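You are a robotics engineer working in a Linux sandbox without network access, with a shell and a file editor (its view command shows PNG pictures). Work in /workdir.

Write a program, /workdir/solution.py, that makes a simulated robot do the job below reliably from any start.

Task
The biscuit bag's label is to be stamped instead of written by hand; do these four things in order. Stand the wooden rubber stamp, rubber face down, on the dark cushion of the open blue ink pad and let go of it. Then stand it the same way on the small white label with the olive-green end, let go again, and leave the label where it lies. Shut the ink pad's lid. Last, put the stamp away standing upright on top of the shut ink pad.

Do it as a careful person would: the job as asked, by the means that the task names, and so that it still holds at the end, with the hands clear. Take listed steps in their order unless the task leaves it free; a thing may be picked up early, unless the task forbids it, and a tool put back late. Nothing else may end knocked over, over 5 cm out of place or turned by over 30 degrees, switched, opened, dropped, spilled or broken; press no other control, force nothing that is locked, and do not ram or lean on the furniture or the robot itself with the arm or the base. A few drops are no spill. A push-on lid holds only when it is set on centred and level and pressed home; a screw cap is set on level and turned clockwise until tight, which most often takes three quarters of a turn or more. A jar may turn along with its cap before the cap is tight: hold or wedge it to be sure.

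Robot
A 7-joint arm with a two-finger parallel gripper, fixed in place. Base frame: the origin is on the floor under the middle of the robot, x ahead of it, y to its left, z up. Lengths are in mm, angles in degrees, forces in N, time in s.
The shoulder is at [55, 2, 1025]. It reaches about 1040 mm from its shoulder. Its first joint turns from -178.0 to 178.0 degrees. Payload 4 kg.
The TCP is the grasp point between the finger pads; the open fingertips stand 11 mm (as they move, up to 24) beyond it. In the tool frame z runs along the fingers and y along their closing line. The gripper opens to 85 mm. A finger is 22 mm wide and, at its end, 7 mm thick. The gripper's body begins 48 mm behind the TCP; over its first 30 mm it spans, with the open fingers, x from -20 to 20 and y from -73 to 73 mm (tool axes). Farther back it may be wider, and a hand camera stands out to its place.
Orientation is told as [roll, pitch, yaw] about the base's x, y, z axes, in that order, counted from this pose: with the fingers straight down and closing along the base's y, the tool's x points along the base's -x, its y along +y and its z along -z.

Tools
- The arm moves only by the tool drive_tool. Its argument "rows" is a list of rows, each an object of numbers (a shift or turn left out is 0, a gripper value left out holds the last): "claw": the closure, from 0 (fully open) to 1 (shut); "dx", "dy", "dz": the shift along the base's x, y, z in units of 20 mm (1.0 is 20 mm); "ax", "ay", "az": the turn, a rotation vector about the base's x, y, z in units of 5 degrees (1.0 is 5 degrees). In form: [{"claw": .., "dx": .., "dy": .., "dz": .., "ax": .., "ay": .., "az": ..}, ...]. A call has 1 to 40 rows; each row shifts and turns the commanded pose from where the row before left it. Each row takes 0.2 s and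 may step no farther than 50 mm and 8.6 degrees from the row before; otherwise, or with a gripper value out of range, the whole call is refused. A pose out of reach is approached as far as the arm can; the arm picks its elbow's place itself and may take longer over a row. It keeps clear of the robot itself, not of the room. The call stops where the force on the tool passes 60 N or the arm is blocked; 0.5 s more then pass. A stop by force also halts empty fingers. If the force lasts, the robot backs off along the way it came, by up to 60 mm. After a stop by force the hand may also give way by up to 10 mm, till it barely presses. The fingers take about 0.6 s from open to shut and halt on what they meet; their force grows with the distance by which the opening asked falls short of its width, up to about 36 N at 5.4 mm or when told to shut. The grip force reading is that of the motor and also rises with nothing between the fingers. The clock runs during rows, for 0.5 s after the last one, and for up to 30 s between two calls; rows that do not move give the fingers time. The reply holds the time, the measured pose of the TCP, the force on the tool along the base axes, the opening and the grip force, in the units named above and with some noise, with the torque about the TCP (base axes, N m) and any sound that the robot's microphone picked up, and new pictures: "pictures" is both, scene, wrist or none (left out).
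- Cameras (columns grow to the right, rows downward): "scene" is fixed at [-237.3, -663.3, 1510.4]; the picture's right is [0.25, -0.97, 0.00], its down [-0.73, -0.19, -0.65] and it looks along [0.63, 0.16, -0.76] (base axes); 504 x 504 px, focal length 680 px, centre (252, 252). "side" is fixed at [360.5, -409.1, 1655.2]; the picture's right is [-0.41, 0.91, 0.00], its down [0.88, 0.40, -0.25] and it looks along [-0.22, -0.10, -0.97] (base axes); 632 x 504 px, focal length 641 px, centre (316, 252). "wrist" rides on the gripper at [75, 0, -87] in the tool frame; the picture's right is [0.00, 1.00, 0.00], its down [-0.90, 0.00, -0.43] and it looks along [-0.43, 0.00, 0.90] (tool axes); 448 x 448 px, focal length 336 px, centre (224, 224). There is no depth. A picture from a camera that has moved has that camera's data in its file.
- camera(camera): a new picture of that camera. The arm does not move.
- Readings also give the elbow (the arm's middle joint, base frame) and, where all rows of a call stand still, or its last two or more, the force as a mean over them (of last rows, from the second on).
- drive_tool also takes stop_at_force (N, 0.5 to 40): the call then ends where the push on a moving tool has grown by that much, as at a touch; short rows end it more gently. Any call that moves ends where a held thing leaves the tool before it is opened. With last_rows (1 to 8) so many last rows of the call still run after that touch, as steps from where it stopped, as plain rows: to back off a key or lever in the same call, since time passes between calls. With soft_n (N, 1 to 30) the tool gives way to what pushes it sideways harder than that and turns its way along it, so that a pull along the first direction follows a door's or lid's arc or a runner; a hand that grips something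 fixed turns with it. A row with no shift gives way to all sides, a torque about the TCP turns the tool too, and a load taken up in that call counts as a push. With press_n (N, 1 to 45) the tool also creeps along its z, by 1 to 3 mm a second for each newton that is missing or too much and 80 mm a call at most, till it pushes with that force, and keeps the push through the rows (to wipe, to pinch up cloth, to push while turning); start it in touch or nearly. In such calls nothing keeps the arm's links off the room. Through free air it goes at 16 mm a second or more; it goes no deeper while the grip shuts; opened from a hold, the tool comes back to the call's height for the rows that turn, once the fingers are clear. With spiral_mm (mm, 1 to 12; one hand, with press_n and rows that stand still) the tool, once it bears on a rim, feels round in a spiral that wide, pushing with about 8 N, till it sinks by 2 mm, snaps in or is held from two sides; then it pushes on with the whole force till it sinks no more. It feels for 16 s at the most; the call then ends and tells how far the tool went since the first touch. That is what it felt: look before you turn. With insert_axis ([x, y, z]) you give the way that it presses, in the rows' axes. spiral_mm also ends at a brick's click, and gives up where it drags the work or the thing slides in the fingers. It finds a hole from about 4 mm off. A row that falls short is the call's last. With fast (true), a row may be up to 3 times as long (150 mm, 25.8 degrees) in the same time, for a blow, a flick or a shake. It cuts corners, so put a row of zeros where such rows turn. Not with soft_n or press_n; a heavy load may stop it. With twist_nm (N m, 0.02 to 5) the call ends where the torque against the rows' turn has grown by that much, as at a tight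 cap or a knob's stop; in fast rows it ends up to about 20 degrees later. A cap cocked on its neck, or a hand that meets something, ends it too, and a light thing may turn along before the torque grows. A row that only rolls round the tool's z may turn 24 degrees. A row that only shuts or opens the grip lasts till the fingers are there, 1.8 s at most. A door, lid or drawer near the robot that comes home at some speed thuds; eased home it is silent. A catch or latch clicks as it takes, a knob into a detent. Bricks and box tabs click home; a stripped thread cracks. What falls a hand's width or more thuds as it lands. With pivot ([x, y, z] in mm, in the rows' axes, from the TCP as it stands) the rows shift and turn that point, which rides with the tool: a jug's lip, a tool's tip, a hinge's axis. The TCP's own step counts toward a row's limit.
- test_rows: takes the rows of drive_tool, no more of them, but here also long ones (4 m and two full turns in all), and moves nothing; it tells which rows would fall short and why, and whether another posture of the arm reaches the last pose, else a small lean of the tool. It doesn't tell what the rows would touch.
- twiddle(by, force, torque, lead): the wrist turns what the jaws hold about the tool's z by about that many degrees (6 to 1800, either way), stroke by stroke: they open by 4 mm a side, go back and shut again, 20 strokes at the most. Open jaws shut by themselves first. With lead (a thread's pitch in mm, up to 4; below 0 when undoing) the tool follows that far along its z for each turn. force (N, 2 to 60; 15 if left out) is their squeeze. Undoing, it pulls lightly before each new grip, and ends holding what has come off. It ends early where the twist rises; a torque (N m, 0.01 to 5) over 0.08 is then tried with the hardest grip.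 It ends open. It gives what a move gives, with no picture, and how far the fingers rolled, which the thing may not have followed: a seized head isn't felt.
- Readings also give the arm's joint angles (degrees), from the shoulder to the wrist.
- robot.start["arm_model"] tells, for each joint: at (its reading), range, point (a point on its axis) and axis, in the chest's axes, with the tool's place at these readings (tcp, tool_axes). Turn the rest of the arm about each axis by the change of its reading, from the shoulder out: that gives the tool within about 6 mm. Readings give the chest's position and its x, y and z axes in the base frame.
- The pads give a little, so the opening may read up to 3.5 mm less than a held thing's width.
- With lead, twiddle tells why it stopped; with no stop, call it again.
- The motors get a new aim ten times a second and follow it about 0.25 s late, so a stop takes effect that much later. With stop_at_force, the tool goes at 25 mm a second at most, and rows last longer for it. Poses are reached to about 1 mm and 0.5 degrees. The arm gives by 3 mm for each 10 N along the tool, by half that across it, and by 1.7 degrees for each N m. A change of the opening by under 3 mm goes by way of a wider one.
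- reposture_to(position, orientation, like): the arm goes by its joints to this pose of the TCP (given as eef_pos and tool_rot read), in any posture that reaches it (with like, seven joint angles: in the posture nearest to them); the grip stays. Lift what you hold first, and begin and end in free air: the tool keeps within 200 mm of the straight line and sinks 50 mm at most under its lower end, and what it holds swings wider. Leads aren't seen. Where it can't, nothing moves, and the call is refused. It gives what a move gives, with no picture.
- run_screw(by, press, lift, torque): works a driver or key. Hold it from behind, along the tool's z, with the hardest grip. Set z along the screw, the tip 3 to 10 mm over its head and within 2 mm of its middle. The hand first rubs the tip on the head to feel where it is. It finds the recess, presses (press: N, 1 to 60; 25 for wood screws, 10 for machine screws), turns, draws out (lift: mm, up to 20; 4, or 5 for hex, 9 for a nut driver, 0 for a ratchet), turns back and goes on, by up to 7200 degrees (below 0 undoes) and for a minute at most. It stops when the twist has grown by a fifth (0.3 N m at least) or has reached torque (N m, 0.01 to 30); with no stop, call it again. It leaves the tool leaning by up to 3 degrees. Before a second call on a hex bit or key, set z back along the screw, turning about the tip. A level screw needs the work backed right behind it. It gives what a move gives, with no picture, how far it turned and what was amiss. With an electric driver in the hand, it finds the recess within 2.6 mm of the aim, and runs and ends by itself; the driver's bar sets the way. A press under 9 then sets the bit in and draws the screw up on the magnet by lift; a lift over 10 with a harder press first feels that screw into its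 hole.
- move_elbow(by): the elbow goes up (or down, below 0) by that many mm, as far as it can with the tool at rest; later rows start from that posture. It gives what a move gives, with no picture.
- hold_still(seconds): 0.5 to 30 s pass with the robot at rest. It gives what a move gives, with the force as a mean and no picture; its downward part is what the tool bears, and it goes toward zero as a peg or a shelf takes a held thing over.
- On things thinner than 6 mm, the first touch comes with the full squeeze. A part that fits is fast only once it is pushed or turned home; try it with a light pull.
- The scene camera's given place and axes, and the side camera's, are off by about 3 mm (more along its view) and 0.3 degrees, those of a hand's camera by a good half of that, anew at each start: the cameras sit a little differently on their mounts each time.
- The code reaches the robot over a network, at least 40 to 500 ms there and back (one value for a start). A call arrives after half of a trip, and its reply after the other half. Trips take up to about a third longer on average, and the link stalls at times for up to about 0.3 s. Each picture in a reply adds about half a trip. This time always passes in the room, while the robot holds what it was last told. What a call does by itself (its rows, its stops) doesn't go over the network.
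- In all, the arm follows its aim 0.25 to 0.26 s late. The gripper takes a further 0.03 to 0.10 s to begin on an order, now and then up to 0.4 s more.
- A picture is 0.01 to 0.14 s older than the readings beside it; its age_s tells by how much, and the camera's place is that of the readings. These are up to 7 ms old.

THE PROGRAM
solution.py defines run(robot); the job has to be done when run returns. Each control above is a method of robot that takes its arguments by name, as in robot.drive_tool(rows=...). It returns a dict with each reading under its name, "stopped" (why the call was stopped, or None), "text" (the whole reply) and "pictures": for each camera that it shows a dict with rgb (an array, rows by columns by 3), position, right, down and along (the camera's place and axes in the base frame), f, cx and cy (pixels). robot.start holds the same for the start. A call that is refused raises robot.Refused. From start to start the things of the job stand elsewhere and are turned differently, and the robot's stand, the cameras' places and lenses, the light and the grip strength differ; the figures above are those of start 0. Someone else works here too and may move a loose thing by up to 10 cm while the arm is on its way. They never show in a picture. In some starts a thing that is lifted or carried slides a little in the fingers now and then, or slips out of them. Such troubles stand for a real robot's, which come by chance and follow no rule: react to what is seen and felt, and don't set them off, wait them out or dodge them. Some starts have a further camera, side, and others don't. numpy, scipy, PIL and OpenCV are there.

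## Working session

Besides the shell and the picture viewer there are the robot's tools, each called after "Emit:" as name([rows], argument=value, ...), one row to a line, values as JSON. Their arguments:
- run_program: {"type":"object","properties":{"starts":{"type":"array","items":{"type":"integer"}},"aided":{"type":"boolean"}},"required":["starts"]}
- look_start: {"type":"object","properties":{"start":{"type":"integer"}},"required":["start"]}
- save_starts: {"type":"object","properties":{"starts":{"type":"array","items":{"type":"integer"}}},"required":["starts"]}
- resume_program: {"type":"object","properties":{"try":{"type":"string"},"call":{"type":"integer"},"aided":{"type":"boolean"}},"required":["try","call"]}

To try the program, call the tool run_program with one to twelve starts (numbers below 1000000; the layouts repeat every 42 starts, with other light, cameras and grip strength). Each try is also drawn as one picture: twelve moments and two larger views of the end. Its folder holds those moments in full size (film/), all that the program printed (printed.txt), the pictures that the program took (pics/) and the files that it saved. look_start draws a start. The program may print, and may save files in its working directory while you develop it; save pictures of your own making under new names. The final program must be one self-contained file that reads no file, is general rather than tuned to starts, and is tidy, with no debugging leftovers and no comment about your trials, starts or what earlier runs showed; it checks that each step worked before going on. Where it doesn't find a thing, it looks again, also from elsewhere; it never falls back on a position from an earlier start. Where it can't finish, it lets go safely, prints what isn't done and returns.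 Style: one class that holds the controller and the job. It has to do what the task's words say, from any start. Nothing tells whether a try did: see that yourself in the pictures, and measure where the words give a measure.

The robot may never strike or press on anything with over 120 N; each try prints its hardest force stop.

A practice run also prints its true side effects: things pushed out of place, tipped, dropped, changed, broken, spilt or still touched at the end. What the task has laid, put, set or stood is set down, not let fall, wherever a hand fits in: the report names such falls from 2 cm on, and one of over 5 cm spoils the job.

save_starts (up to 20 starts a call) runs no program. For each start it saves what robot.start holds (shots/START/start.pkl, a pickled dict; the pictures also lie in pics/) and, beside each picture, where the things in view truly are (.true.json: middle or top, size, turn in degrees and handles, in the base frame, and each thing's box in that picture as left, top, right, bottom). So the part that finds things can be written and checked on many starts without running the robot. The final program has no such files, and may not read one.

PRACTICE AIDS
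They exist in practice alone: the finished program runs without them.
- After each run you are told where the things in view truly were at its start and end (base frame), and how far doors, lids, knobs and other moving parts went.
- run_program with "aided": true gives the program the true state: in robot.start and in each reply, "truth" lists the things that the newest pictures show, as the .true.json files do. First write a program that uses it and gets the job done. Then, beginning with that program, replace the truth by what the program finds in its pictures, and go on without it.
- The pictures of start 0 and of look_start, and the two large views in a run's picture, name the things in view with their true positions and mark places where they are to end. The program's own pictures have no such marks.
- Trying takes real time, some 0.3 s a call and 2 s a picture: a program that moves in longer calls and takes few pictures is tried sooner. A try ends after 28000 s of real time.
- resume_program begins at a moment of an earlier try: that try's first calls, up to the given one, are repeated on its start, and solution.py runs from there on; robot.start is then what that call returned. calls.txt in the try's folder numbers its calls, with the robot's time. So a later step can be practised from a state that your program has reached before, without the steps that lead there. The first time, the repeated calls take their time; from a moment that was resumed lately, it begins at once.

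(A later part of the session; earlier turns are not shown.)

```bash
cd /workdir; sed -n 1,420p dev/main.py
```

```text
"""Ink the rubber stamp, stand it on the label, shut the ink pad and put the stamp away on it.

Things are found by fitting their known shapes to colour outlines in the pictures. The same
pictures carve out the free space over the table, through which the moves are planned.
Poses are 4 x 4 matrices in the base frame; lengths are in mm and angles in degrees.
"""
import itertools
from types import SimpleNamespace

import cv2
import numpy as np
from scipy import ndimage, sparse
from scipy.optimize import least_squares, minimize
from scipy.sparse.csgraph import dijkstra
from scipy.spatial.transform import Rotation

UP = np.array([0.0, 0.0, 1.0])
DOWNWARD = np.diag([1.0, -1.0, -1.0, 1.0])  # fingers down, hand camera toward +x
READING_ZERO = np.diag([-1.0, 1.0, -1.0])  # tool axes at which tool_rot reads zero

KNOB = np.array([0.0, 0.0, 61.0])  # from the middle of the rubber face
KNOB_RADIUS = 15.7
BLOCK = (30.8, 13.8, 18.0)  # half length, half width, height
PAD = (55.0, 35.0, 8.0)  # half length, half width, height of the tray
CUSHION = (50.0, 30.0, 14.0)
HINGE = np.array([0.0, 36.3, 8.0])
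LID_LENGTH, LID_THICKNESS = 71.3, 7.5
LABEL = (23.0, 9.3)  # half length, half width
OLIVE_END = -9.5  # the label is olive up to here along its length

FULL_OPENING, OPENING, GRIPPED = 85.0, 58.0, 31.0
STAND_OFF = 60.0  # the hand comes and goes this far along its fingers
HOVER = 24.0  # the stamp is carried this far above what it leaves and arrives on
CELL, MAP_HEIGHT = 5.0, 150.0
LEANS = [(pitch, side) for pitch in (-30, -15, 0, 12, 24, 33, 41, 48) for side in (-12, 0, 12)]
HEADING_STEP = 10
HEADINGS = np.arange(0, 360, HEADING_STEP)
ATTEMPTS = 8


def wrap(angle, period=360.0):
    return (angle + period / 2) % period - period / 2


def unit(vector):
    return vector / (np.linalg.norm(vector, axis=-1, keepdims=True) + 1e-9)


def bearing(vector):
    return np.degrees(np.arctan2(vector[..., 1], vector[..., 0]))


def shift(offset):
    pose = np.eye(4)
    pose[:3, 3] = offset
    return pose


def turn(x=0.0, y=0.0, z=0.0):
    """The turn by a rotation vector."""
    pose = np.eye(4)
    pose[:3, :3] = cv2.Rodrigues(np.radians([x, y, z]))[0]
    return pose


def turn_between(start, end):
    return Rotation.from_matrix(end[:3, :3] @ start[:3, :3].T).as_rotvec(degrees=True)


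def moved(pose, points):
    """Points carried by one pose or by a stack of poses."""
    if np.ndim(points) == 1:
        return pose[..., :3, :3] @ points + pose[..., :3, 3]
    return points @ np.swapaxes(pose[..., :3, :3], -1, -2) + pose[..., None, :3, 3]


def grid(*axes):
    return np.array(list(itertools.product(*axes)), float)


def filled(corners, spacing):
    """Points on the faces of the box that spans the corners."""
    low, high = corners.min(0), corners.max(0)
    points = grid(*(np.linspace(a, b, int(np.ceil((b - a) / spacing)) + 1)
                    for a, b in zip(low, high)))
    return points[((points == low) | (points == high)).any(1)]


def ring(radius, height):
    angles = np.radians(np.arange(0, 360, 15))
    return np.c_[radius * np.cos(angles), radius * np.sin(angles), np.full(len(angles), height)]


def disc(radius):
    return cv2.getStructuringElement(cv2.MORPH_ELLIPSE, (2 * int(round(radius)) + 1,) * 2)


def grown(mask, radius):
    return cv2.dilate(mask.astype(np.uint8), disc(radius)) > 0


class StampJob:
    """The controller and the job. A step that cannot be done raises RuntimeError."""

    def __init__(self, robot):
        self.robot = robot
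        self.reading = robot.start
        self.command = self.tool_pose()
        model = robot.start["arm_model"]
        joints = np.array(model["point"])
        self.shoulder = joints[1] + robot.start["chest position"]
        self.upper_arm = np.linalg.norm(joints[3] - joints[1])
        self.forearm = np.linalg.norm(joints[5] - joints[3])
        self.hand_length = np.linalg.norm(np.array(model["tcp"]) - joints[5])
        self.views = {}  # the newest view of each camera
        self.uncarved = []  # views not yet entered in the map
        self.map = None
        self.squint = 0.0  # how far the hand camera's given place is off along the closing line
        self.table = self.command[2, 3] - 220  # a first guess, until the ink pad gives its height
        self.table_measured = False
        self.pad = self.lid = None  # pose of the tray, angle of its lid
        self.label = None
        self.stamp = None  # its pose while it is not held
        self.held = None  # its pose in the tool frame while it is held
        self.gripped = None  # and that pose as the fingers closed
        self.take_in(robot.start)
        eye = self.views["wrist"]
        self.eye = shift(eye.origin)  # the hand camera in the tool frame
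        self.eye[:3, :3] = eye.axes.T
        self.eye = np.linalg.inv(self.command) @ self.eye
        self.attitudes = np.array([[turn(z=heading) @ turn(x=side, y=-pitch) @ DOWNWARD
                                    for pitch, side in LEANS] for heading in HEADINGS])

    # ------------------------------------------------------------------ shapes

    @staticmethod
    def hand_boxes(opening):
        """Boxes round the fingers, their links, the palm, the cameras and the wrist."""
        half = opening / 2
        tip = np.sqrt(57.0 ** 2 - (half - 4.8) ** 2) - 32.8
        boxes = []
        for side in (-1, 1):
            boxes += [grid((-11, 11), (side * half, side * (half + 8)), (tip - 38, tip)),
                      grid((-15, 15), (side * half, side * (half + 18)), (tip - 55, tip - 37)),
                      grid((-20, 20), (side * half, side * (half + 33)), (-70, tip - 48)),
                      grid((-20, 20), (side * 6, side * max(half + 33, 58)), (-100, -62))]
        return boxes + [grid((-38, 38), (-42, 42), (-140, -78)),
                        grid((-60, -38), (-20, 20), (-120, -80)),
                        grid((62, 108), (-17, 17), (-122, -80)),
                        grid((38, 90), (-47, 47), (-170, -130)),
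                        grid((-45, 45), (-45, 45), (-230, -140))]

    def hand_points(self, opening, spacing=16.0):
        return np.vstack([filled(box, spacing) for box in self.hand_boxes(opening)])

    @staticmethod
    def stamp_points(spacing):
        length, width, height = BLOCK
        return np.vstack([
            filled(grid((-length, length), (-width, width), (0, height)), spacing),
            filled(grid((-8, 8), (-8, 8), (height, 45)), spacing),
            filled(grid((-14, 14), (-14, 14), (45, KNOB[2] + KNOB_RADIUS)), spacing)])

    @staticmethod
    def stamp_parts(pose, view):
        """The convex parts that make up the stamp's wooden outline in this view."""
        length, width, top = BLOCK
        bottom, edge = 3.5, 1.5
        ends, sides = (edge - length, length - edge), (edge - width, width - edge)
        block = np.vstack([grid((-length, length), sides, (bottom + edge, top - edge)),
                           grid(ends, (-width, width), (bottom + edge, top - edge)),
                           grid(ends, sides, (bottom, top))])
        waist = ring(6.6, 34.5)
        centre = moved(pose, KNOB)
        sight = view.origin - centre
        across = unit(np.cross(sight, view.axes[0]))
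        radius = KNOB_RADIUS / np.sqrt(1 - min(KNOB_RADIUS ** 2 / (sight @ sight), 0.5))
        rim = centre + ring(radius, 0)[:, :2] @ [across, np.cross(unit(sight), across)]
        return [moved(pose, block), moved(pose, np.vstack([ring(8.5, top), waist])),
                np.vstack([moved(pose, waist), rim])]

    @staticmethod
    def pad_boxes(pose, lid):
        """The tray, the cushion and the lid, each as a pose and a box."""
        tray, cushion = (grid((-x, x), (-y, y), (0, z)) for x, y, z in (PAD, CUSHION))
        cover = grid((-PAD[0], PAD[0]), (-LID_LENGTH, PAD[1] - HINGE[1]), (0, LID_THICKNESS))
        return [(pose, tray), (pose, cushion), (pose @ shift(HINGE) @ turn(x=-lid), cover)]

    def pad_parts(self, pose, lid):
        return [moved(place, box) for place, box in self.pad_boxes(pose, lid)]

    # ---------------------------------------------------------------- pictures

    def take_in(self, reply):
        if "eef_pos" in reply:
            self.reading = reply
        for name, picture in (reply.get("pictures") or {}).items():
            self.views[name] = self.make_view(name, picture)
            self.uncarved.append(self.views[name])

    def make_view(self, name, picture):
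        """A picture as colour measures that depend little on the light, with its camera."""
        rgb = cv2.GaussianBlur(picture["rgb"].astype(np.float32), (0, 0), 0.7) + 5
        value = rgb.mean(2)
        bright = value >= np.median(value)
        red, blue = (np.log(rgb[..., channel] / rgb[..., 1]) for channel in (0, 2))
        red, blue = red - np.median(red[bright]), blue - np.median(blue[bright])
        view = SimpleNamespace(
            name=name, shape=value.shape, origin=np.array(picture["position"], float),
            axes=np.array([picture["right"], picture["down"], picture["along"]], float),
            f=picture["f"], centre=np.array([picture["cx"], picture["cy"]]) - 0.5,
            value=value / np.percentile(value, 75), red=red, yellow=red / 2 - blue,
            hue=red / 2 + blue,
            wood=np.minimum(np.minimum(red - blue, 4 * red), -2.4 * blue - 1.2 * red + 0.2) - 0.3,
            blue=np.minimum(blue - red, 1.5 * blue) - 0.22)
        if name == "wrist":
            view.origin -= self.squint * self.tool_pose()[:3, 1]
        view.warmth = rgb[..., 1] * (np.exp(red) - np.exp(blue))  # mixes evenly across an edge
        view.robot = self.robot_mask(view)
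        view.cushion = (view.blue > 0) & (-red < 0.27 * blue)
        view.dark = (view.value < 0.3) & (view.blue < 0) & (view.wood < 0)
        return view

    def robot_mask(self, view):
        """Where the robot's own body stands in the view."""
        tool = self.tool_pose()
        parts = [moved(tool, box) for box in self.hand_boxes(max(self.reading["width"], 0.0))]
        if view.name == "wrist":
            return grown(self.silhouette(view, parts[:9]), 5)
        joints = [self.shoulder - 280 * UP, self.shoulder, np.array(self.reading["elbow"]),
                  moved(tool, -self.hand_length * UP), moved(tool, -170 * UP)]
        ball = 68 * unit(grid(*[(-1, 0, 1)] * 3))
        parts += [np.vstack([a + ball, b + ball]) for a, b in zip(joints, joints[1:])]
        return grown(self.silhouette(view, parts), 4)

    @staticmethod
    def project(view, points):
        local = (points - view.origin) @ view.axes.T
        return view.centre + view.f * local[..., :2] / np.maximum(local[..., 2:], 1.0)

    @staticmethod
    def sight_line(view, pixel):
        """The way through a pixel, scaled to a unit step in depth."""
        return np.append((pixel - view.centre) / view.f, 1.0) @ view.axes

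    def on_level(self, view, pixel, height):
        """Where the pixel's line of sight meets a level, if that is near the robot."""
        way = self.sight_line(view, pixel)
        if way[2] > -0.1 or view.origin[2] < height + 20:
            return None
        point = view.origin + way * (height - view.origin[2]) / way[2]
        return point if np.linalg.norm(point - self.shoulder) < 1200 else None

    @staticmethod
    def scale(view, point):
        """Pixels to the mm at a point."""
        return view.f / max((point - view.origin) @ view.axes[2], 20.0)

    def silhouette(self, view, parts):
        mask = np.zeros(view.shape, np.uint8)
        for part in parts:
            corners = np.clip(self.project(view, part), -8000, 8000)
            cv2.fillConvexPoly(mask, cv2.convexHull(np.round(corners).astype(np.int32)), 1)
        return mask > 0

    def distance_outside(self, view, parts, pixels):
        """How far pixels lie outside the outline of the convex parts."""
        distances = []
        for part in parts:
            corners = self.project(view, part)
            hull = corners[cv2.convexHull(corners.astype(np.float32), returnPoints=False)[:, 0]]
            normals = unit(np.diff(hull, axis=0, append=hull[:1]))[:, ::-1] * [1, -1]
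            distances.append((pixels @ normals.T - (normals * hull).sum(1)).max(1))
        return np.min(distances, 0)

    @staticmethod
    def patches(view, measure, least):
        """The patches of a colour as masks, the largest first."""
        mask = (measure > 0) & ~(view.robot & (view.value < 0.12))
        mask = cv2.morphologyEx(mask.astype(np.uint8), cv2.MORPH_OPEN, np.ones((2, 2))) > 0
        labels, count = ndimage.label(grown(mask, 4 if view.name == "wrist" else 1))
        sizes = np.bincount(labels[mask], minlength=count + 1)
        return [(labels == i) & (measure > 0) for i in np.argsort(-sizes)[:6] if sizes[i] >= least]

    @staticmethod
    def trace(view, measure, contrast, mask, covered):
        """A patch with the free, sharp stretches of its outline, or None if too little shows.
        The outline is drawn to where the contrast falls most steeply."""
        field = np.where(grown(mask, 1), measure, -0.2).astype(np.float32)
        fine = cv2.resize(field, None, fx=3, fy=3, interpolation=cv2.INTER_LINEAR) > 0
        fine = cv2.morphologyEx(fine.astype(np.uint8), cv2.MORPH_CLOSE, disc(4))
        contours, _ = cv2.findContours(fine, cv2.RETR_EXTERNAL, cv2.CHAIN_APPROX_NONE)
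        if not contours:
            return None
        pixels = (np.vstack(contours)[:, 0] - 1) / 3
        along = np.vstack([np.roll(line, 6, 0) - np.roll(line, -6, 0) for line in contours])[:, 0]
        outward, reach = unit(along[:, ::-1] * [1, -1]), np.arange(-3.5, 3.6, 0.5)
        across = pixels + reach[:, None, None] * outward
        profile = ndimage.map_coordinates(contrast, across.T[::-1], order=1, mode="nearest")
        fall = np.maximum(-np.gradient(profile, axis=1), 0.01)
        pixels = pixels + np.average(0 * fall + reach, 1, fall ** 3)[:, None] * outward
        unsure = grown(covered, 2)
        unsure[:2] = unsure[-2:] = unsure[:, :2] = unsure[:, -2:] = True
        free = ~ndimage.map_coordinates(unsure, pixels.T[::-1], order=0, mode="nearest")
        pixels = pixels[free & (fall.max(1) > 0.3 * np.percentile(fall.max(1), 75))]
        if len(pixels) < 45:
            return None
        solid = cv2.drawContours(np.zeros_like(fine), contours, -1, 1, cv2.FILLED)[1::3, 1::3] > 0
        core = solid & (measure >= 0.5 * np.percentile(measure[mask], 70))  # not a tinted shadow
        return SimpleNamespace(view=view, mask=solid, core=core, clear=~covered, cushion=None,
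                               pixels=pixels[::max(2, len(pixels) // 250)],
                               middle=np.argwhere(core).mean(0)[::-1])

    def overlap(self, patch, parts):
        """From 0 to 1, how well a shape and a patch agree where nothing covers them."""
        shape = self.silhouette(patch.view, parts) & patch.clear
        core = patch.core & patch.clear
        agreed = np.count_nonzero(shape & patch.mask)
        if patch.cushion is not None:
            _, cushion, lid = parts
            expected = self.silhouette(patch.view, [cushion[1::2]])
            if (patch.view.origin - lid[0]) @ (lid[1] - lid[0]) > 0:  # the lid's outside shows
                expected &= ~self.silhouette(patch.view, [lid])
            agreed -= 0.4 * np.count_nonzero(expected & ~patch.cushion & core)
            agreed -= 0.1 * np.count_nonzero(~expected & patch.cushion & core)
        return agreed / max(np.count_nonzero(shape | core), 1)

    def shown(self, patch, parts):
        """The share of a shape that lies in the picture with nothing in front of it."""
        points = np.vstack([(part[:, None] + part[None]).reshape(-1, 3)[::5] / 2 for part in parts])
        column, row = np.round(self.project(patch.view, points)).T
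        return ndimage.map_coordinates(patch.clear.astype(np.uint8), [row, column], order=0).mean()

    def fit(self, patch, parts_of, guess, spread):
        """Fit a shape's numbers to a patch. Stray outline counts little, least inside it."""
        guess, spread = np.array(guess, float), np.array(spread, float)

        def misfit(numbers, give):
            outside = self.distance_outside(patch.view, parts_of(numbers), patch.pixels) / give
            inward = -np.sqrt(np.log1p(outside ** 2))
            outward = 1.5 * np.sqrt(np.log1p(outside ** 2 / 2.25))
            return np.r_[give * np.where(outside < 0, inward, outward),
                         3 * (numbers - guess) / spread]

        numbers = guess
        for give in (6.0, 1.0):
            numbers = numbers + least_squares(
                lambda step: misfit(numbers + step - 10, give), np.full(len(guess), 10.0),
                diff_step=1e-3, max_nfev=15, ftol=1e-3).x - 10
        return self.overlap(patch, parts_of(numbers)), numbers

    def best_fit(self, patch, parts_of, guesses, spread, keep):
        """Centre each guess, whose first two numbers are x and y, and fit the likeliest ones."""
        ranked = []
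        for guess in guesses:
            guess = np.array(guess, float)
            parts = parts_of(guess)
            shape = self.silhouette(patch.view, parts) & patch.clear
            if shape.any():
                moments = cv2.moments(shape.astype(np.uint8))
                middle = np.array([moments["m10"], moments["m01"]]) / moments["m00"]
                level = np.vstack(parts)[:, 2].mean()
                ends = [self.on_level(patch.view, p, level) for p in (middle, patch.middle)]
                if all(end is not None for end in ends):
                    guess[:2] += (ends[1] - ends[0])[:2]
                    ranked.append((self.overlap(patch, parts_of(guess)), guess))
        ranked.sort(key=lambda entry: -entry[0])
        fits = [self.fit(patch, parts_of, guess, spread)
                for score, guess in ranked[:keep] if score > 0.35]
        return max(fits, key=lambda entry: entry[0], default=(0.0, None))

    # ---------------------------------------------------------- finding things

    def pad_cover(self, view):
        """What may hide the pad's outline: the robot, the stamp and dark things."""
        cover = view.robot | grown(view.wood > 0, 3)
        stamp = self.stamp if self.held is None else self.tool_pose() @ self.held
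        if stamp is not None:
            cover |= grown(self.silhouette(view, self.stamp_parts(stamp, view)), 5)
        solid = cv2.morphologyEx(view.dark.astype(np.uint8), cv2.MORPH_OPEN, disc(4))
        return cover | (solid > 0)

    def spot_pad(self, view):
        """Each ink pad that the view may show. Where it still lies as known, only that one."""
        def parts_of(numbers):
            x, y, z, yaw, lid = numbers
            return self.pad_parts(shift((x, y, z)) @ turn(z=yaw), max(lid, -2))

        def patch_of(mask):
            patch = self.trace(view, view.blue, -view.warmth, mask, cover)
            if patch is not None:
                patch.cushion = view.cushion
            return patch

        def sighting(patch, score, numbers):
            return SimpleNamespace(score=score, shown=self.shown(patch, parts_of(numbers)),
                                   pose=shift(numbers[:3]) @ turn(z=numbers[3]),
                                   lid=max(numbers[4], 0.0))

        found, cover, masks = [], self.pad_cover(view), self.patches(view, view.blue, 120)
        spread = (200, 200, 0.05 if self.table_measured else 50, 90, 3 if self.lid is None else 20)
        if self.pad is not None:
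            known = (*self.pad[:2, 3], self.table, bearing(self.pad[:3, 0]), self.lid)
            outline = self.silhouette(view, parts_of(known))
            pieces = [mask for mask in masks if outline[mask].mean() > 0.2]
            patch = patch_of(np.any(pieces, 0)) if pieces else None
            if patch is not None:
                found.append(sighting(patch, *self.fit(patch, parts_of, known, spread)))
                if found[0].score > 0.88:
                    return found
        for patch in filter(None, map(patch_of, masks[:3])):
            place = self.on_level(view, patch.middle, self.table + 20)
            if place is None or np.count_nonzero(patch.mask) < 1500 * self.scale(view, place) ** 2:
                continue
            lids = (115,) if self.lid is None else (0, 50, 85, 115)
            guesses = [(*place[:2], self.table, yaw, lid)
                       for yaw in range(0, 360, 15) for lid in lids]
            score, numbers = self.best_fit(patch, parts_of, guesses, spread, 4)
            if numbers is not None:
                found.append(sighting(patch, score, numbers))
```

```bash
cd /workdir; sed -n 420,860p dev/main.py
```

```text
                found.append(sighting(patch, score, numbers))
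                if self.pad is not None:  # a change has to show plainly
                    found[-1].score -= 0.02 + 0.3 * max(0.7 - found[-1].shown, 0)
        return [entry for entry in found if entry.score > 0.65]

    def level_under(self, point):
        """The height of what a thing rests on at this place."""
        if self.pad is not None:
            x, y, _ = np.abs(moved(np.linalg.inv(self.pad), point))
            if x < PAD[0] and y < PAD[1]:
                return self.table + (CUSHION[2] if self.lid > 45 else HINGE[2] + LID_THICKNESS)
        return self.table

    def stamp_patch(self, view, mask):
        solid = cv2.morphologyEx(view.dark.astype(np.uint8), cv2.MORPH_OPEN, disc(6)) > 0
        cover = view.robot if view.name == "wrist" else (view.robot | solid) & ~grown(mask, 2)
        return self.trace(view, view.wood, view.warmth, mask, cover)

    def spot_stamp(self, view):
        """Each stamp that the view may show, standing or fallen over, with a score."""
        rests = [np.eye(4), shift((0, 40, 14.5)) @ turn(x=89), shift((-40, 0, 30)) @ turn(y=104)]
        found = []
        for mask in self.patches(view, view.wood, 60):
            patch = self.stamp_patch(view, mask)
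            place = patch and self.on_level(view, patch.middle, self.table + 30)
            if place is None:
                continue
            area = np.count_nonzero(mask) / self.scale(view, place) ** 2
            hue = np.median(view.red[mask] / (view.yellow - view.red / 2)[mask])
            if not (500 < area < 5000 and 0.5 < hue < 1.0):  # biscuits are yellower
                continue
            fits, level = [], self.level_under(place)
            for rest in rests:
                def pose_of(numbers):
                    return shift((*numbers[:2], level)) @ turn(z=numbers[2]) @ rest

                standing = rest is rests[0]
                guesses = [(*place[:2], yaw) for yaw in range(0, 180 if standing else 360, 20)]
                score, numbers = self.best_fit(
                    patch, lambda n: self.stamp_parts(pose_of(n), view), guesses, (99, 99, 99), 2)
                if numbers is not None:
                    fits.append((score + 0.02 * standing, pose_of(numbers)))
            score, pose = max(fits, key=lambda entry: entry[0], default=(0.0, None))
            if view.name == "wrist" and score > 0.5:  # it may lean a little, or rest on something
                score, pose = self.fit_loose(patch, pose, (15, 15, 0.3), (2, 2, 10))
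                if score < 0.88:
                    loose = self.fit_loose(patch, pose, (15, 15, 15), (25, 25, 25))
                    score, pose = loose if loose[0] > score + 0.05 else (score, pose)
            if score > (0.75 if view.name == "wrist" else 0.6):
                shown = self.shown(patch, self.stamp_parts(pose, view))
                found.append(SimpleNamespace(score=score, shown=shown, pose=pose))
        return found

    def fit_loose(self, patch, pose, slide, swing):
        """Fit the stamp with its knob free to shift and its body free to turn about the knob."""
        centre = moved(pose, KNOB)

        def pose_of(numbers):
            return shift(centre + numbers[:3]) @ turn(*numbers[3:]) @ shift(-centre) @ pose

        score, numbers = self.fit(patch, lambda n: self.stamp_parts(pose_of(n), patch.view),
                                  np.zeros(6), slide + swing)
        return score, pose_of(numbers)

    def see_held(self):
        """Measure in the newest hand picture how far the stamp has slid or swung in the fingers."""
        view, tool = self.views["wrist"], self.tool_pose()
        near = grown(self.silhouette(view, self.stamp_parts(tool @ self.held, view)), 6)
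        masks = [mask for mask in self.patches(view, view.wood, 150) if (mask & near).any()]
        patch = self.stamp_patch(view, np.any(masks, 0)) if masks else None
        if patch is None:
            return
        pose = tool @ self.gripped
        centre = moved(pose, KNOB)
        score, best = self.fit_loose(patch, pose, (1.5, 1.5, 2), (3, 3, 3))
        guesses = [tool @ self.held, *(shift(-drop * UP) @ pose for drop in (8, 16, 26))]
        guesses += [shift(centre) @ turn(*(axis * angle)) @ shift(-centre) @ pose
                    for angle in (-25, 25, -55, 55) for axis in (tool[:3, 1], pose[:3, 2])]
        for guess in guesses:
            if score < 0.92:
                other = self.fit_loose(patch, guess, (4, 4, 4), (12, 12, 12))
                if other[0] > score + 0.03:
                    score, best = other
        if score > 0.7:
            self.held = np.linalg.inv(tool) @ best

    def spot_label(self, view):
        """Each label that the view may show, matched as a pattern of yellowness on the table."""
        spots = grid(np.arange(-31, 32, 1.5), np.arange(-17, 18, 1.5), [0])
        cover = view.robot | grown(view.dark | (view.blue > 0) | (view.wood > -0.1), 2)
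        if self.held is not None:
            parts = self.stamp_parts(self.tool_pose() @ self.held, view)
            cover |= grown(self.silhouette(view, parts), 5)
        clear = (~cover).astype(np.float32)
        middle = self.on_level(view, view.centre, self.table)
        size = self.scale(view, middle) if middle is not None else 1.0

        def smooth(width):
            return (cv2.GaussianBlur(view.yellow * clear, (0, 0), width)
                    / (cv2.GaussianBlur(clear, (0, 0), width) + 0.05))

        response = (smooth(2.5 * size) - smooth(16 * size)) * clear
        peaks = np.argwhere((response == ndimage.maximum_filter(response, int(24 * size) + 1))
                            & (response > 0.035))
        places = [self.on_level(view, peak[::-1], self.table)
                  for peak in sorted(peaks, key=lambda peak: -response[tuple(peak)])]
        found = []
        for place in [place for place in places if place is not None][:10]:
            blur = max(0.8, 0.9 / self.scale(view, place))

            def band(along, low, high):
                return (np.tanh((along - low) / blur) - np.tanh((along - high) / blur)) / 2

            pattern = band(spots[:, 1], -LABEL[1], LABEL[1]) * (
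                0.09 * band(spots[:, 0], -LABEL[0], LABEL[0])
                + 0.14 * band(spots[:, 0], -LABEL[0], OLIVE_END))

            def pose_of(numbers):
                return shift((*numbers[:2], self.table)) @ turn(z=numbers[2])

            def match(numbers):
                at = self.project(view, moved(pose_of(numbers), spots))[:, ::-1].T
                weight = ndimage.map_coordinates(clear, at, order=1) + 1e-6
                seen = ndimage.map_coordinates(view.yellow, at, order=1)
                shown = np.average(weight, weights=pattern > 0.04)
                (own, both), (_, other) = np.cov(pattern, seen, aweights=weight) + 1e-9
                gain = both / own
                return (both / np.sqrt(own * other) - max(0.7 - shown, 0)
                        - max(0.6 - gain, 0) - max(gain - 1.6, 0))

            from_olive = np.array([(LABEL[0] - OLIVE_END) / 2, 0, 0])
            guess = max((np.append((place + moved(turn(z=yaw), from_olive))[:2], yaw)
                         for yaw in range(0, 360, 15)), key=match)
            if match(guess) > 0.35:
                best = minimize(lambda numbers: -match(numbers), guess, method="Nelder-Mead",
                                options={"initial_simplex": guess + 3 * np.eye(4, 3),
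                                         "xatol": 0.1, "fatol": 1e-3})
                if -best.fun > 0.85:
                    found.append(SimpleNamespace(score=-best.fun, shown=1.0, pose=pose_of(best.x)))
        return found

    def spot(self, thing, cameras):
        """What the newest pictures of these cameras may show of a thing, the likeliest first."""
        spotter = {"pad": self.spot_pad, "stamp": self.spot_stamp, "label": self.spot_label}[thing]
        found = [sighting for name in cameras if name in self.views
                 for sighting in spotter(self.views[name])]
        return sorted(found, key=lambda sighting: max(0.7 - sighting.shown, 0) - sighting.score)

    def see(self, thing, shown=0.35):
        """Take a thing's pose from the newest hand picture, if that shows it well."""
        for sighting in self.spot(thing, ["wrist"]):
            near = np.linalg.norm(sighting.pose[:3, 3] - self.views["wrist"].origin) < 480
            if near and sighting.shown >= shown and sighting.score > 0.8:
                self.adopt(thing, sighting)
                return True
        return False

    def adopt(self, thing, sighting):
        setattr(self, thing, sighting.pose)
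        if thing == "pad":
            self.lid = sighting.lid
            self.table, self.table_measured = sighting.pose[2, 3], True

    def has_moved(self, thing):
        """Ask the fixed cameras. If they show the thing elsewhere, that becomes its pose."""
        sightings = [entry for entry in self.spot(thing, self.fixed_pictures())
                     if entry.score > 0.8 and entry.shown > 0.5]
        known = getattr(self, thing)
        if not sightings or any(np.linalg.norm((entry.pose - known)[:2, 3]) < 20
                                for entry in sightings):
            return False
        self.adopt(thing, sightings[0])
        return True

    def fixed_pictures(self):
        names = [name for name in self.views if name != "wrist"]
        for name in names:
            self.take_in(self.robot.camera(camera=name))
        return names

    def search_points(self, thing):
        """Places to look at, in rings round where the thing or the work was last seen."""
        known = [pose for pose in (getattr(self, thing), self.stamp, self.pad) if pose is not None]
        scene = self.views["scene"]
        middle = known[0][:3, 3] if known else self.on_level(scene, scene.centre, self.table)
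        middle = np.append((self.command[:3, 3] if middle is None else middle)[:2], self.table)
        points = [middle] + [moved(shift(middle) @ turn(z=angle), np.array([radius, 0.0, 0.0]))
                             for radius, step in ((150, 90), (360, 45))
                             for angle in range(0, 360, step)]
        return [p for p in points if 330 < np.linalg.norm((p - self.shoulder)[:2]) < 950]

    def find(self, thing, fresh=False):
        """Find a thing in any picture, else search for it, and measure it from close by."""
        points, visited = self.search_points(thing), []
        if fresh:
            self.fixed_pictures()
        for _ in range(len(points) + 6):
            leads = [sighting.pose for sighting in self.spot(thing, list(self.views))
                     if all(np.linalg.norm(sighting.pose[:2, 3] - p[:2]) > 40 for p in visited)]
            if leads:
                visited.append(leads[0][:3, 3])
                if not self.table_measured:
                    self.table = np.clip(leads[0][2, 3], self.table - 60, self.table + 60)
                self.look_at(leads[0][:3, 3], 330 if self.map is None else 280)
            elif points:
                self.look_at(points.pop(0), 400)
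            else:
                break
            if self.see(thing, shown=0.85):
                return
            self.fixed_pictures()
        raise RuntimeError(f"the {thing} was not found")

    def look_at(self, point, distance, slant=(0.0, 0.0)):
        """Point the hand camera at a place, from as nearly the given slant as is easy."""
        poses = self.attitudes[:, [side == 0 for _, side in LEANS]].reshape(-1, 4, 4).copy()
        aim = moved(self.eye, distance * unit(np.array([0.0, -0.1, 1.0])))
        poses[:, :3, 3] = point - poses[:, :3, :3] @ aim
        sights = unit(point - moved(poses, self.eye[:3, 3]))
        body = self.hand_points(FULL_OPENING)
        floor = self.table + (MAP_HEIGHT + 35 if self.table_measured else 200)
        if self.map is None:
            poses[:, :3, 3] -= sights * (np.maximum(floor - poses[:, 2, 3], 0)
                                         / -sights[:, 2])[:, None]
        cost = (self.strain(poses) + self.crowding(poses, body, 40) + self.effort(poses)
                + (np.linalg.norm(sights[:, :2] - slant, axis=1) / 0.25) ** 2)
        if np.isfinite(cost.min()) and self.travel(poses[cost.argmin()], FULL_OPENING):
            return
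        self.take_in(self.robot.camera(camera="wrist"))

    # -------------------------------------------------------------- free space

    def open_map(self):
        places = np.array([moved(self.pad, HINGE / 2), self.stamp[:3, 3], self.label[:3, 3]])
        low = np.append(places.min(0)[:2] - 330, self.table + 2 * CELL)
        high = np.append(places.max(0)[:2] + 330, self.table + MAP_HEIGHT)
        shape = np.ceil((high - low) / CELL).astype(int)
        self.map = SimpleNamespace(low=low, shape=shape, distance=None, free=np.zeros(shape, bool),
                                   suspect=np.zeros(shape, bool), viewed=np.zeros(shape, bool))
        self.map.inland = self.chart_table(places)

    def chart_table(self, places):
        """For each column of the map, how far it lies within the bare table top. That is told
        from the floor and from flat clutter by the hue round the pad, the stamp and the label."""
        size = self.map.shape[:2]
        spots = self.map.low + CELL * grid(range(size[0]), range(size[1]), [-2])
        apart = np.linalg.norm(spots[:, None] - places, axis=-1)
        near, votes = apart.min(1) < 90, np.zeros(len(spots))
        for view in self.uncarved:
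            at = self.project(view, spots).T[::-1]
            plain = ndimage.map_coordinates(self.clutter_masks(view)[1], at, order=0)
            hue = ndimage.map_coordinates(cv2.GaussianBlur(view.hue, (0, 0), 2), at, order=0)
            if np.count_nonzero(plain & near) > 200:
                votes += plain * np.sign(hue - np.median(hue[plain & near]) + 0.06)
        bare = ((votes > 0) | (apart < (85, 42, 35)).any(1)).reshape(size)
        bare = ndimage.binary_closing(ndimage.binary_opening(bare), iterations=2)
        return CELL * (ndimage.distance_transform_edt(bare) - ndimage.distance_transform_edt(~bare))

    def edge_cost(self, points):
        """A cost for bringing the stamp near the end of the bare table or past it."""
        cells = ((points - self.map.low)[..., :2] / CELL).T
        inland = ndimage.map_coordinates(self.map.inland, cells, order=1, mode="nearest")
        return np.minimum((np.maximum(75 - inland, 0) / 22) ** 2, 25)

    def clutter_masks(self, view):
        """The pixels that show dark, red or thin blue clutter, and those that show none."""
        middle = self.on_level(view, view.centre, self.table + 40)
        size = self.scale(view, middle) if middle is not None else 0.7
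        slack = 3 if view.name == "wrist" else 5  # for the error in the camera's given place
        blue = cv2.morphologyEx((view.blue > 0).astype(np.uint8), cv2.MORPH_CLOSE, disc(2 * size))
        pad = cv2.morphologyEx(blue, cv2.MORPH_OPEN, disc(13 * size))
        known = grown(pad, 9 * size) | grown((view.wood > 0) & (view.red < 0.45), 6 * size)
        odd = ((view.dark | (view.blue > 0) | (view.red > 0.45)) & ~known & ~view.robot)
        odd = cv2.morphologyEx(odd.astype(np.uint8), cv2.MORPH_CLOSE, disc(5 * size))
        for contour in cv2.findContours(odd, cv2.RETR_EXTERNAL, cv2.CHAIN_APPROX_SIMPLE)[0]:
            if max(cv2.boundingRect(contour)[2:]) < 220 * size:
                cv2.fillConvexPoly(odd, cv2.convexHull(contour), 1)
        odd = grown(odd, slack)
        return odd & ~view.robot, ~odd & ~known & ~view.robot

    def update_map(self):
        """Carve out what the new pictures see through. What is left and stands on the table
        is clutter; so is all that no camera has had in view."""
        room = self.map
        for view in self.uncarved:
            cells = np.argwhere(~room.free)
            column, row = np.round(self.project(view, room.low + CELL * cells)).astype(int).T
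            inside = (row >= 0) & (row < view.shape[0]) & (column >= 0) & (column < view.shape[1])
            at, cells = (row[inside], column[inside]), tuple(cells[inside].T)
            odd, plain = self.clutter_masks(view)
            room.free[cells] = plain[at]
            room.suspect[cells] |= odd[at]
            room.viewed[cells] |= ~view.robot[at]
        self.uncarved = []
        taken = [(self.pad, grid(range(-64, 65, 3), range(-44, 86 if self.lid > 100 else 46, 3), [0]))]
        if self.stamp is not None:
            taken.append((self.stamp, grid(range(-36, 37, 3), range(-21, 22, 3), [0])))
        for pose, footprint in taken:  # where these stand there is no other clutter
            cells = np.round((moved(pose, footprint) - room.low) / CELL).astype(int)
            room.free[tuple(np.clip(cells, 0, room.shape - 1)[:, :2].T)] = True
        solid = ~room.free & (room.suspect | ~room.viewed)
        solid[..., 0] = ndimage.binary_opening(solid[..., 0], np.ones((2, 2)))
        for layer in range(1, room.shape[2]):
            below = solid[..., layer - 1]
            solid[..., layer] &= ndimage.binary_dilation(below) if layer % 2 else below
        room.distance = (CELL * ndimage.distance_transform_edt(~solid)).astype(np.float32)

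    def clearance(self, points, skip=()):
        """How far points are from the table, the clutter, the ink pad and the resting stamp."""
        height = points[..., 2] - self.table
        if self.map is None:
            return height - MAP_HEIGHT
        if self.uncarved:
            self.update_map()
        cells = np.clip(np.round((points - self.map.low) / CELL), 0, self.map.shape - 1)
        gap = self.map.distance[tuple(np.moveaxis(cells.astype(np.int32), -1, 0))]
        gap = np.hypot(gap, np.maximum(height - MAP_HEIGHT, 0))
        if "table" not in skip:
            gap = np.minimum(gap, height)
        boxes = [] if "pad" in skip else self.pad_boxes(self.pad, self.lid)
        if "stamp" not in skip and self.stamp is not None:
            length, width, top = BLOCK
            boxes += [(self.stamp, grid((-length, length), (-width, width), (0, top))),
                      (self.stamp, grid((-16, 16), (-16, 16), (top, KNOB[2] + KNOB_RADIUS)))]
        for pose, box in boxes:
            corners = moved(pose, box)
            near = ((points > corners.min(0) - 45) & (points < corners.max(0) + 45)).all(-1)
            local = moved(np.linalg.inv(pose), points[near])
            outside = np.maximum(np.maximum(box.min(0) - local, local - box.max(0)), 0)
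            gap[near] = np.minimum(gap[near], np.linalg.norm(outside, axis=-1))
        return gap

    def crowding(self, poses, body, margin, skip=()):
        """A cost for coming within the margin of anything; infinite at a touch."""
        gap = self.clearance(moved(poses, body), skip).min(-1)
        return np.where(gap < 2, np.inf, 8 * (np.maximum(margin - gap, 0) / margin) ** 2)

    # ----------------------------------------------------------------- the arm

    def tool_pose(self):
        pose = shift(self.reading["eef_pos"])
        angles = Rotation.from_euler("xyz", self.reading["tool_rot"], degrees=True)
        pose[:3, :3] = angles.as_matrix() @ READING_ZERO
        return pose

    def wrist_of(self, poses):
        return moved(poses, -self.hand_length * UP) - self.shoulder

    def roll_of(self, poses):
        """The hand's heading from its natural one, with the camera away from the robot."""
        across, along = poses[..., :3, 0], poses[..., :3, 2]
        level = across + (UP - along) * across[..., 2:] / (along[..., 2:] - 1)
        return wrap(bearing(level) - bearing(self.wrist_of(poses)))

    def present_roll(self):
        last_joint = self.reading["joint angles"][6]
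        return last_joint + wrap(self.roll_of(self.command) - last_joint)

    def strain(self, poses):
        """A cost for nearing the arm's limits, with the elbow up; infinite beyond them."""
        wrist = self.wrist_of(poses)
        span = np.linalg.norm(wrist, axis=-1)
        way = unit(wrist)
        cosine = np.clip((self.forearm ** 2 + span ** 2 - self.upper_arm ** 2)
                         / (2 * self.forearm * span), -1, 1)[..., None]
        forearm = way * cosine - unit(UP - way * way[..., 2:]) * np.sqrt(1 - cosine ** 2)
        along = poses[..., :3, 2]
        bend = np.degrees(np.arccos(np.clip((forearm * along).sum(-1), -1, 1)))
        hinge = unit(np.cross(along, forearm))
        twist = np.degrees(np.arccos(np.clip((hinge * poses[..., :3, 1]).sum(-1), -1, 1)))
        twist = np.maximum(twist, np.abs(self.roll_of(poses)))
        slack = self.upper_arm + self.forearm - span
        cost = sum(np.maximum(excess, 0) ** 2 for excess in (
            (55 - slack) / 30, (bend - 90) / 15, (28 - bend) / 12, (twist - 110) / 35))
        return np.where((slack < 12) | (span < 300) | (bend > 112) | (twist > 162), np.inf, cost)

    def effort(self, poses):
        """A small cost for rolling the hand far from where it is."""
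        return np.abs(self.roll_of(poses) - self.present_roll()) / 250

    def sweep(self, start, goal, start_roll):
        """A function that gives the poses at fractions of the way, and the angle turned.
        The hand rolls the way that keeps its last joint off its stops."""
        bearings = [bearing(self.wrist_of(pose)) for pose in (start, goal)]
        headings = np.array([bearings[0] + start_roll, bearings[0] + self.roll_of(goal)
                             + wrap(bearings[1] - bearings[0])])
        leans = np.array([turn_between(DOWNWARD, turn(z=-heading) @ pose)
                          for heading, pose in zip(headings, (start, goal))])

        def poses_at(fractions):
            return np.array([
                shift(mix @ [start[:3, 3], goal[:3, 3]]) @ turn(z=mix @ headings)
                @ turn(*(mix @ leans)) @ DOWNWARD for mix in np.c_[1 - fractions, fractions]])

        return poses_at, abs(headings[1] - headings[0]) + np.linalg.norm(leans[1] - leans[0])

    def straight(self, goal, step):
        poses_at, angle = self.sweep(self.command, goal, self.present_roll())
        length = np.linalg.norm(goal[:3, 3] - self.command[:3, 3])
        count = int(np.ceil(max(length / step, angle / 5, 1)))
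        return poses_at(np.arange(1, count + 1) / count)

    def route(self, goal, body, carrying):
        """Poses that lead to the goal round or over all that is in the way, or None."""
        poses_at, angle = self.sweep(self.command, goal, self.present_roll())
        way = goal[:3, 3] - self.command[:3, 3]
        count = int(np.ceil(max(np.linalg.norm(way) / 20, angle / 10, 1)))
        line = poses_at(np.arange(count + 1) / count)
        heading = bearing(way if np.hypot(*way[:2]) > 10 else self.wrist_of(goal))
        sideways, lifts = np.arange(-140, 141, 20), np.arange(0, 211, 14)
        offsets = moved(turn(z=heading), grid([0], sideways, lifts))
        gap, strain = np.zeros((2, count + 1, len(offsets)))
        for i, pose in enumerate(line):
            points = moved(pose, body)
            points = points[points[:, 2] < max(self.table + MAP_HEIGHT, points[:, 2].min()) + 40]
            gap[i] = self.clearance(points + offsets[:, None]).min(1)
            strain[i] = self.strain(np.array([shift(offset) @ pose for offset in offsets]))
        first = len(sideways) // 2 * len(lifts)
        last = first + count * len(offsets)
        least = min(8, gap.flat[first], gap.flat[last]) - 2
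        margin = 30 if carrying else 40
        cost = (1 + 30 * (np.maximum(margin - gap, 0) / margin) ** 2 + np.minimum(strain, 30)
                + 1000 * (gap < least)).ravel()
        places = (line[:, None, :3, 3] + offsets).reshape(-1, 3)
        if carrying:
            cost += np.tile(offsets[:, 2] / 30, count + 1) + self.edge_cost(places)
        nodes = np.arange(len(cost)).reshape(count + 1, len(sideways), len(lifts))
        around = np.pad(nodes, 1, constant_values=-1)
        pairs = np.hstack([[nodes.ravel(), np.roll(around, move, (0, 1, 2))[1:-1, 1:-1, 1:-1].ravel()]
                           for move in itertools.product((-1, 0), (-1, 0, 1), (-1, 0, 1))])
        a, b = pairs[:, (pairs[1] >= 0) & (pairs[0] != pairs[1])]
        lengths = np.hypot(np.linalg.norm(places[a] - places[b], axis=1),
                           (b // len(offsets) - a // len(offsets)) * 2 * angle / count) + 1
        graph = sparse.csr_matrix((lengths * (cost[a] + cost[b]), (a, b)), (len(cost),) * 2)
        before = dijkstra(graph, indices=first, return_predecessors=True)[1]
        path = [last]
        while path[-1] != first:
            path.append(before[path[-1]])
        path = np.array(path[::-1])
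        if gap.flat[path].min() < least:
            return None
```

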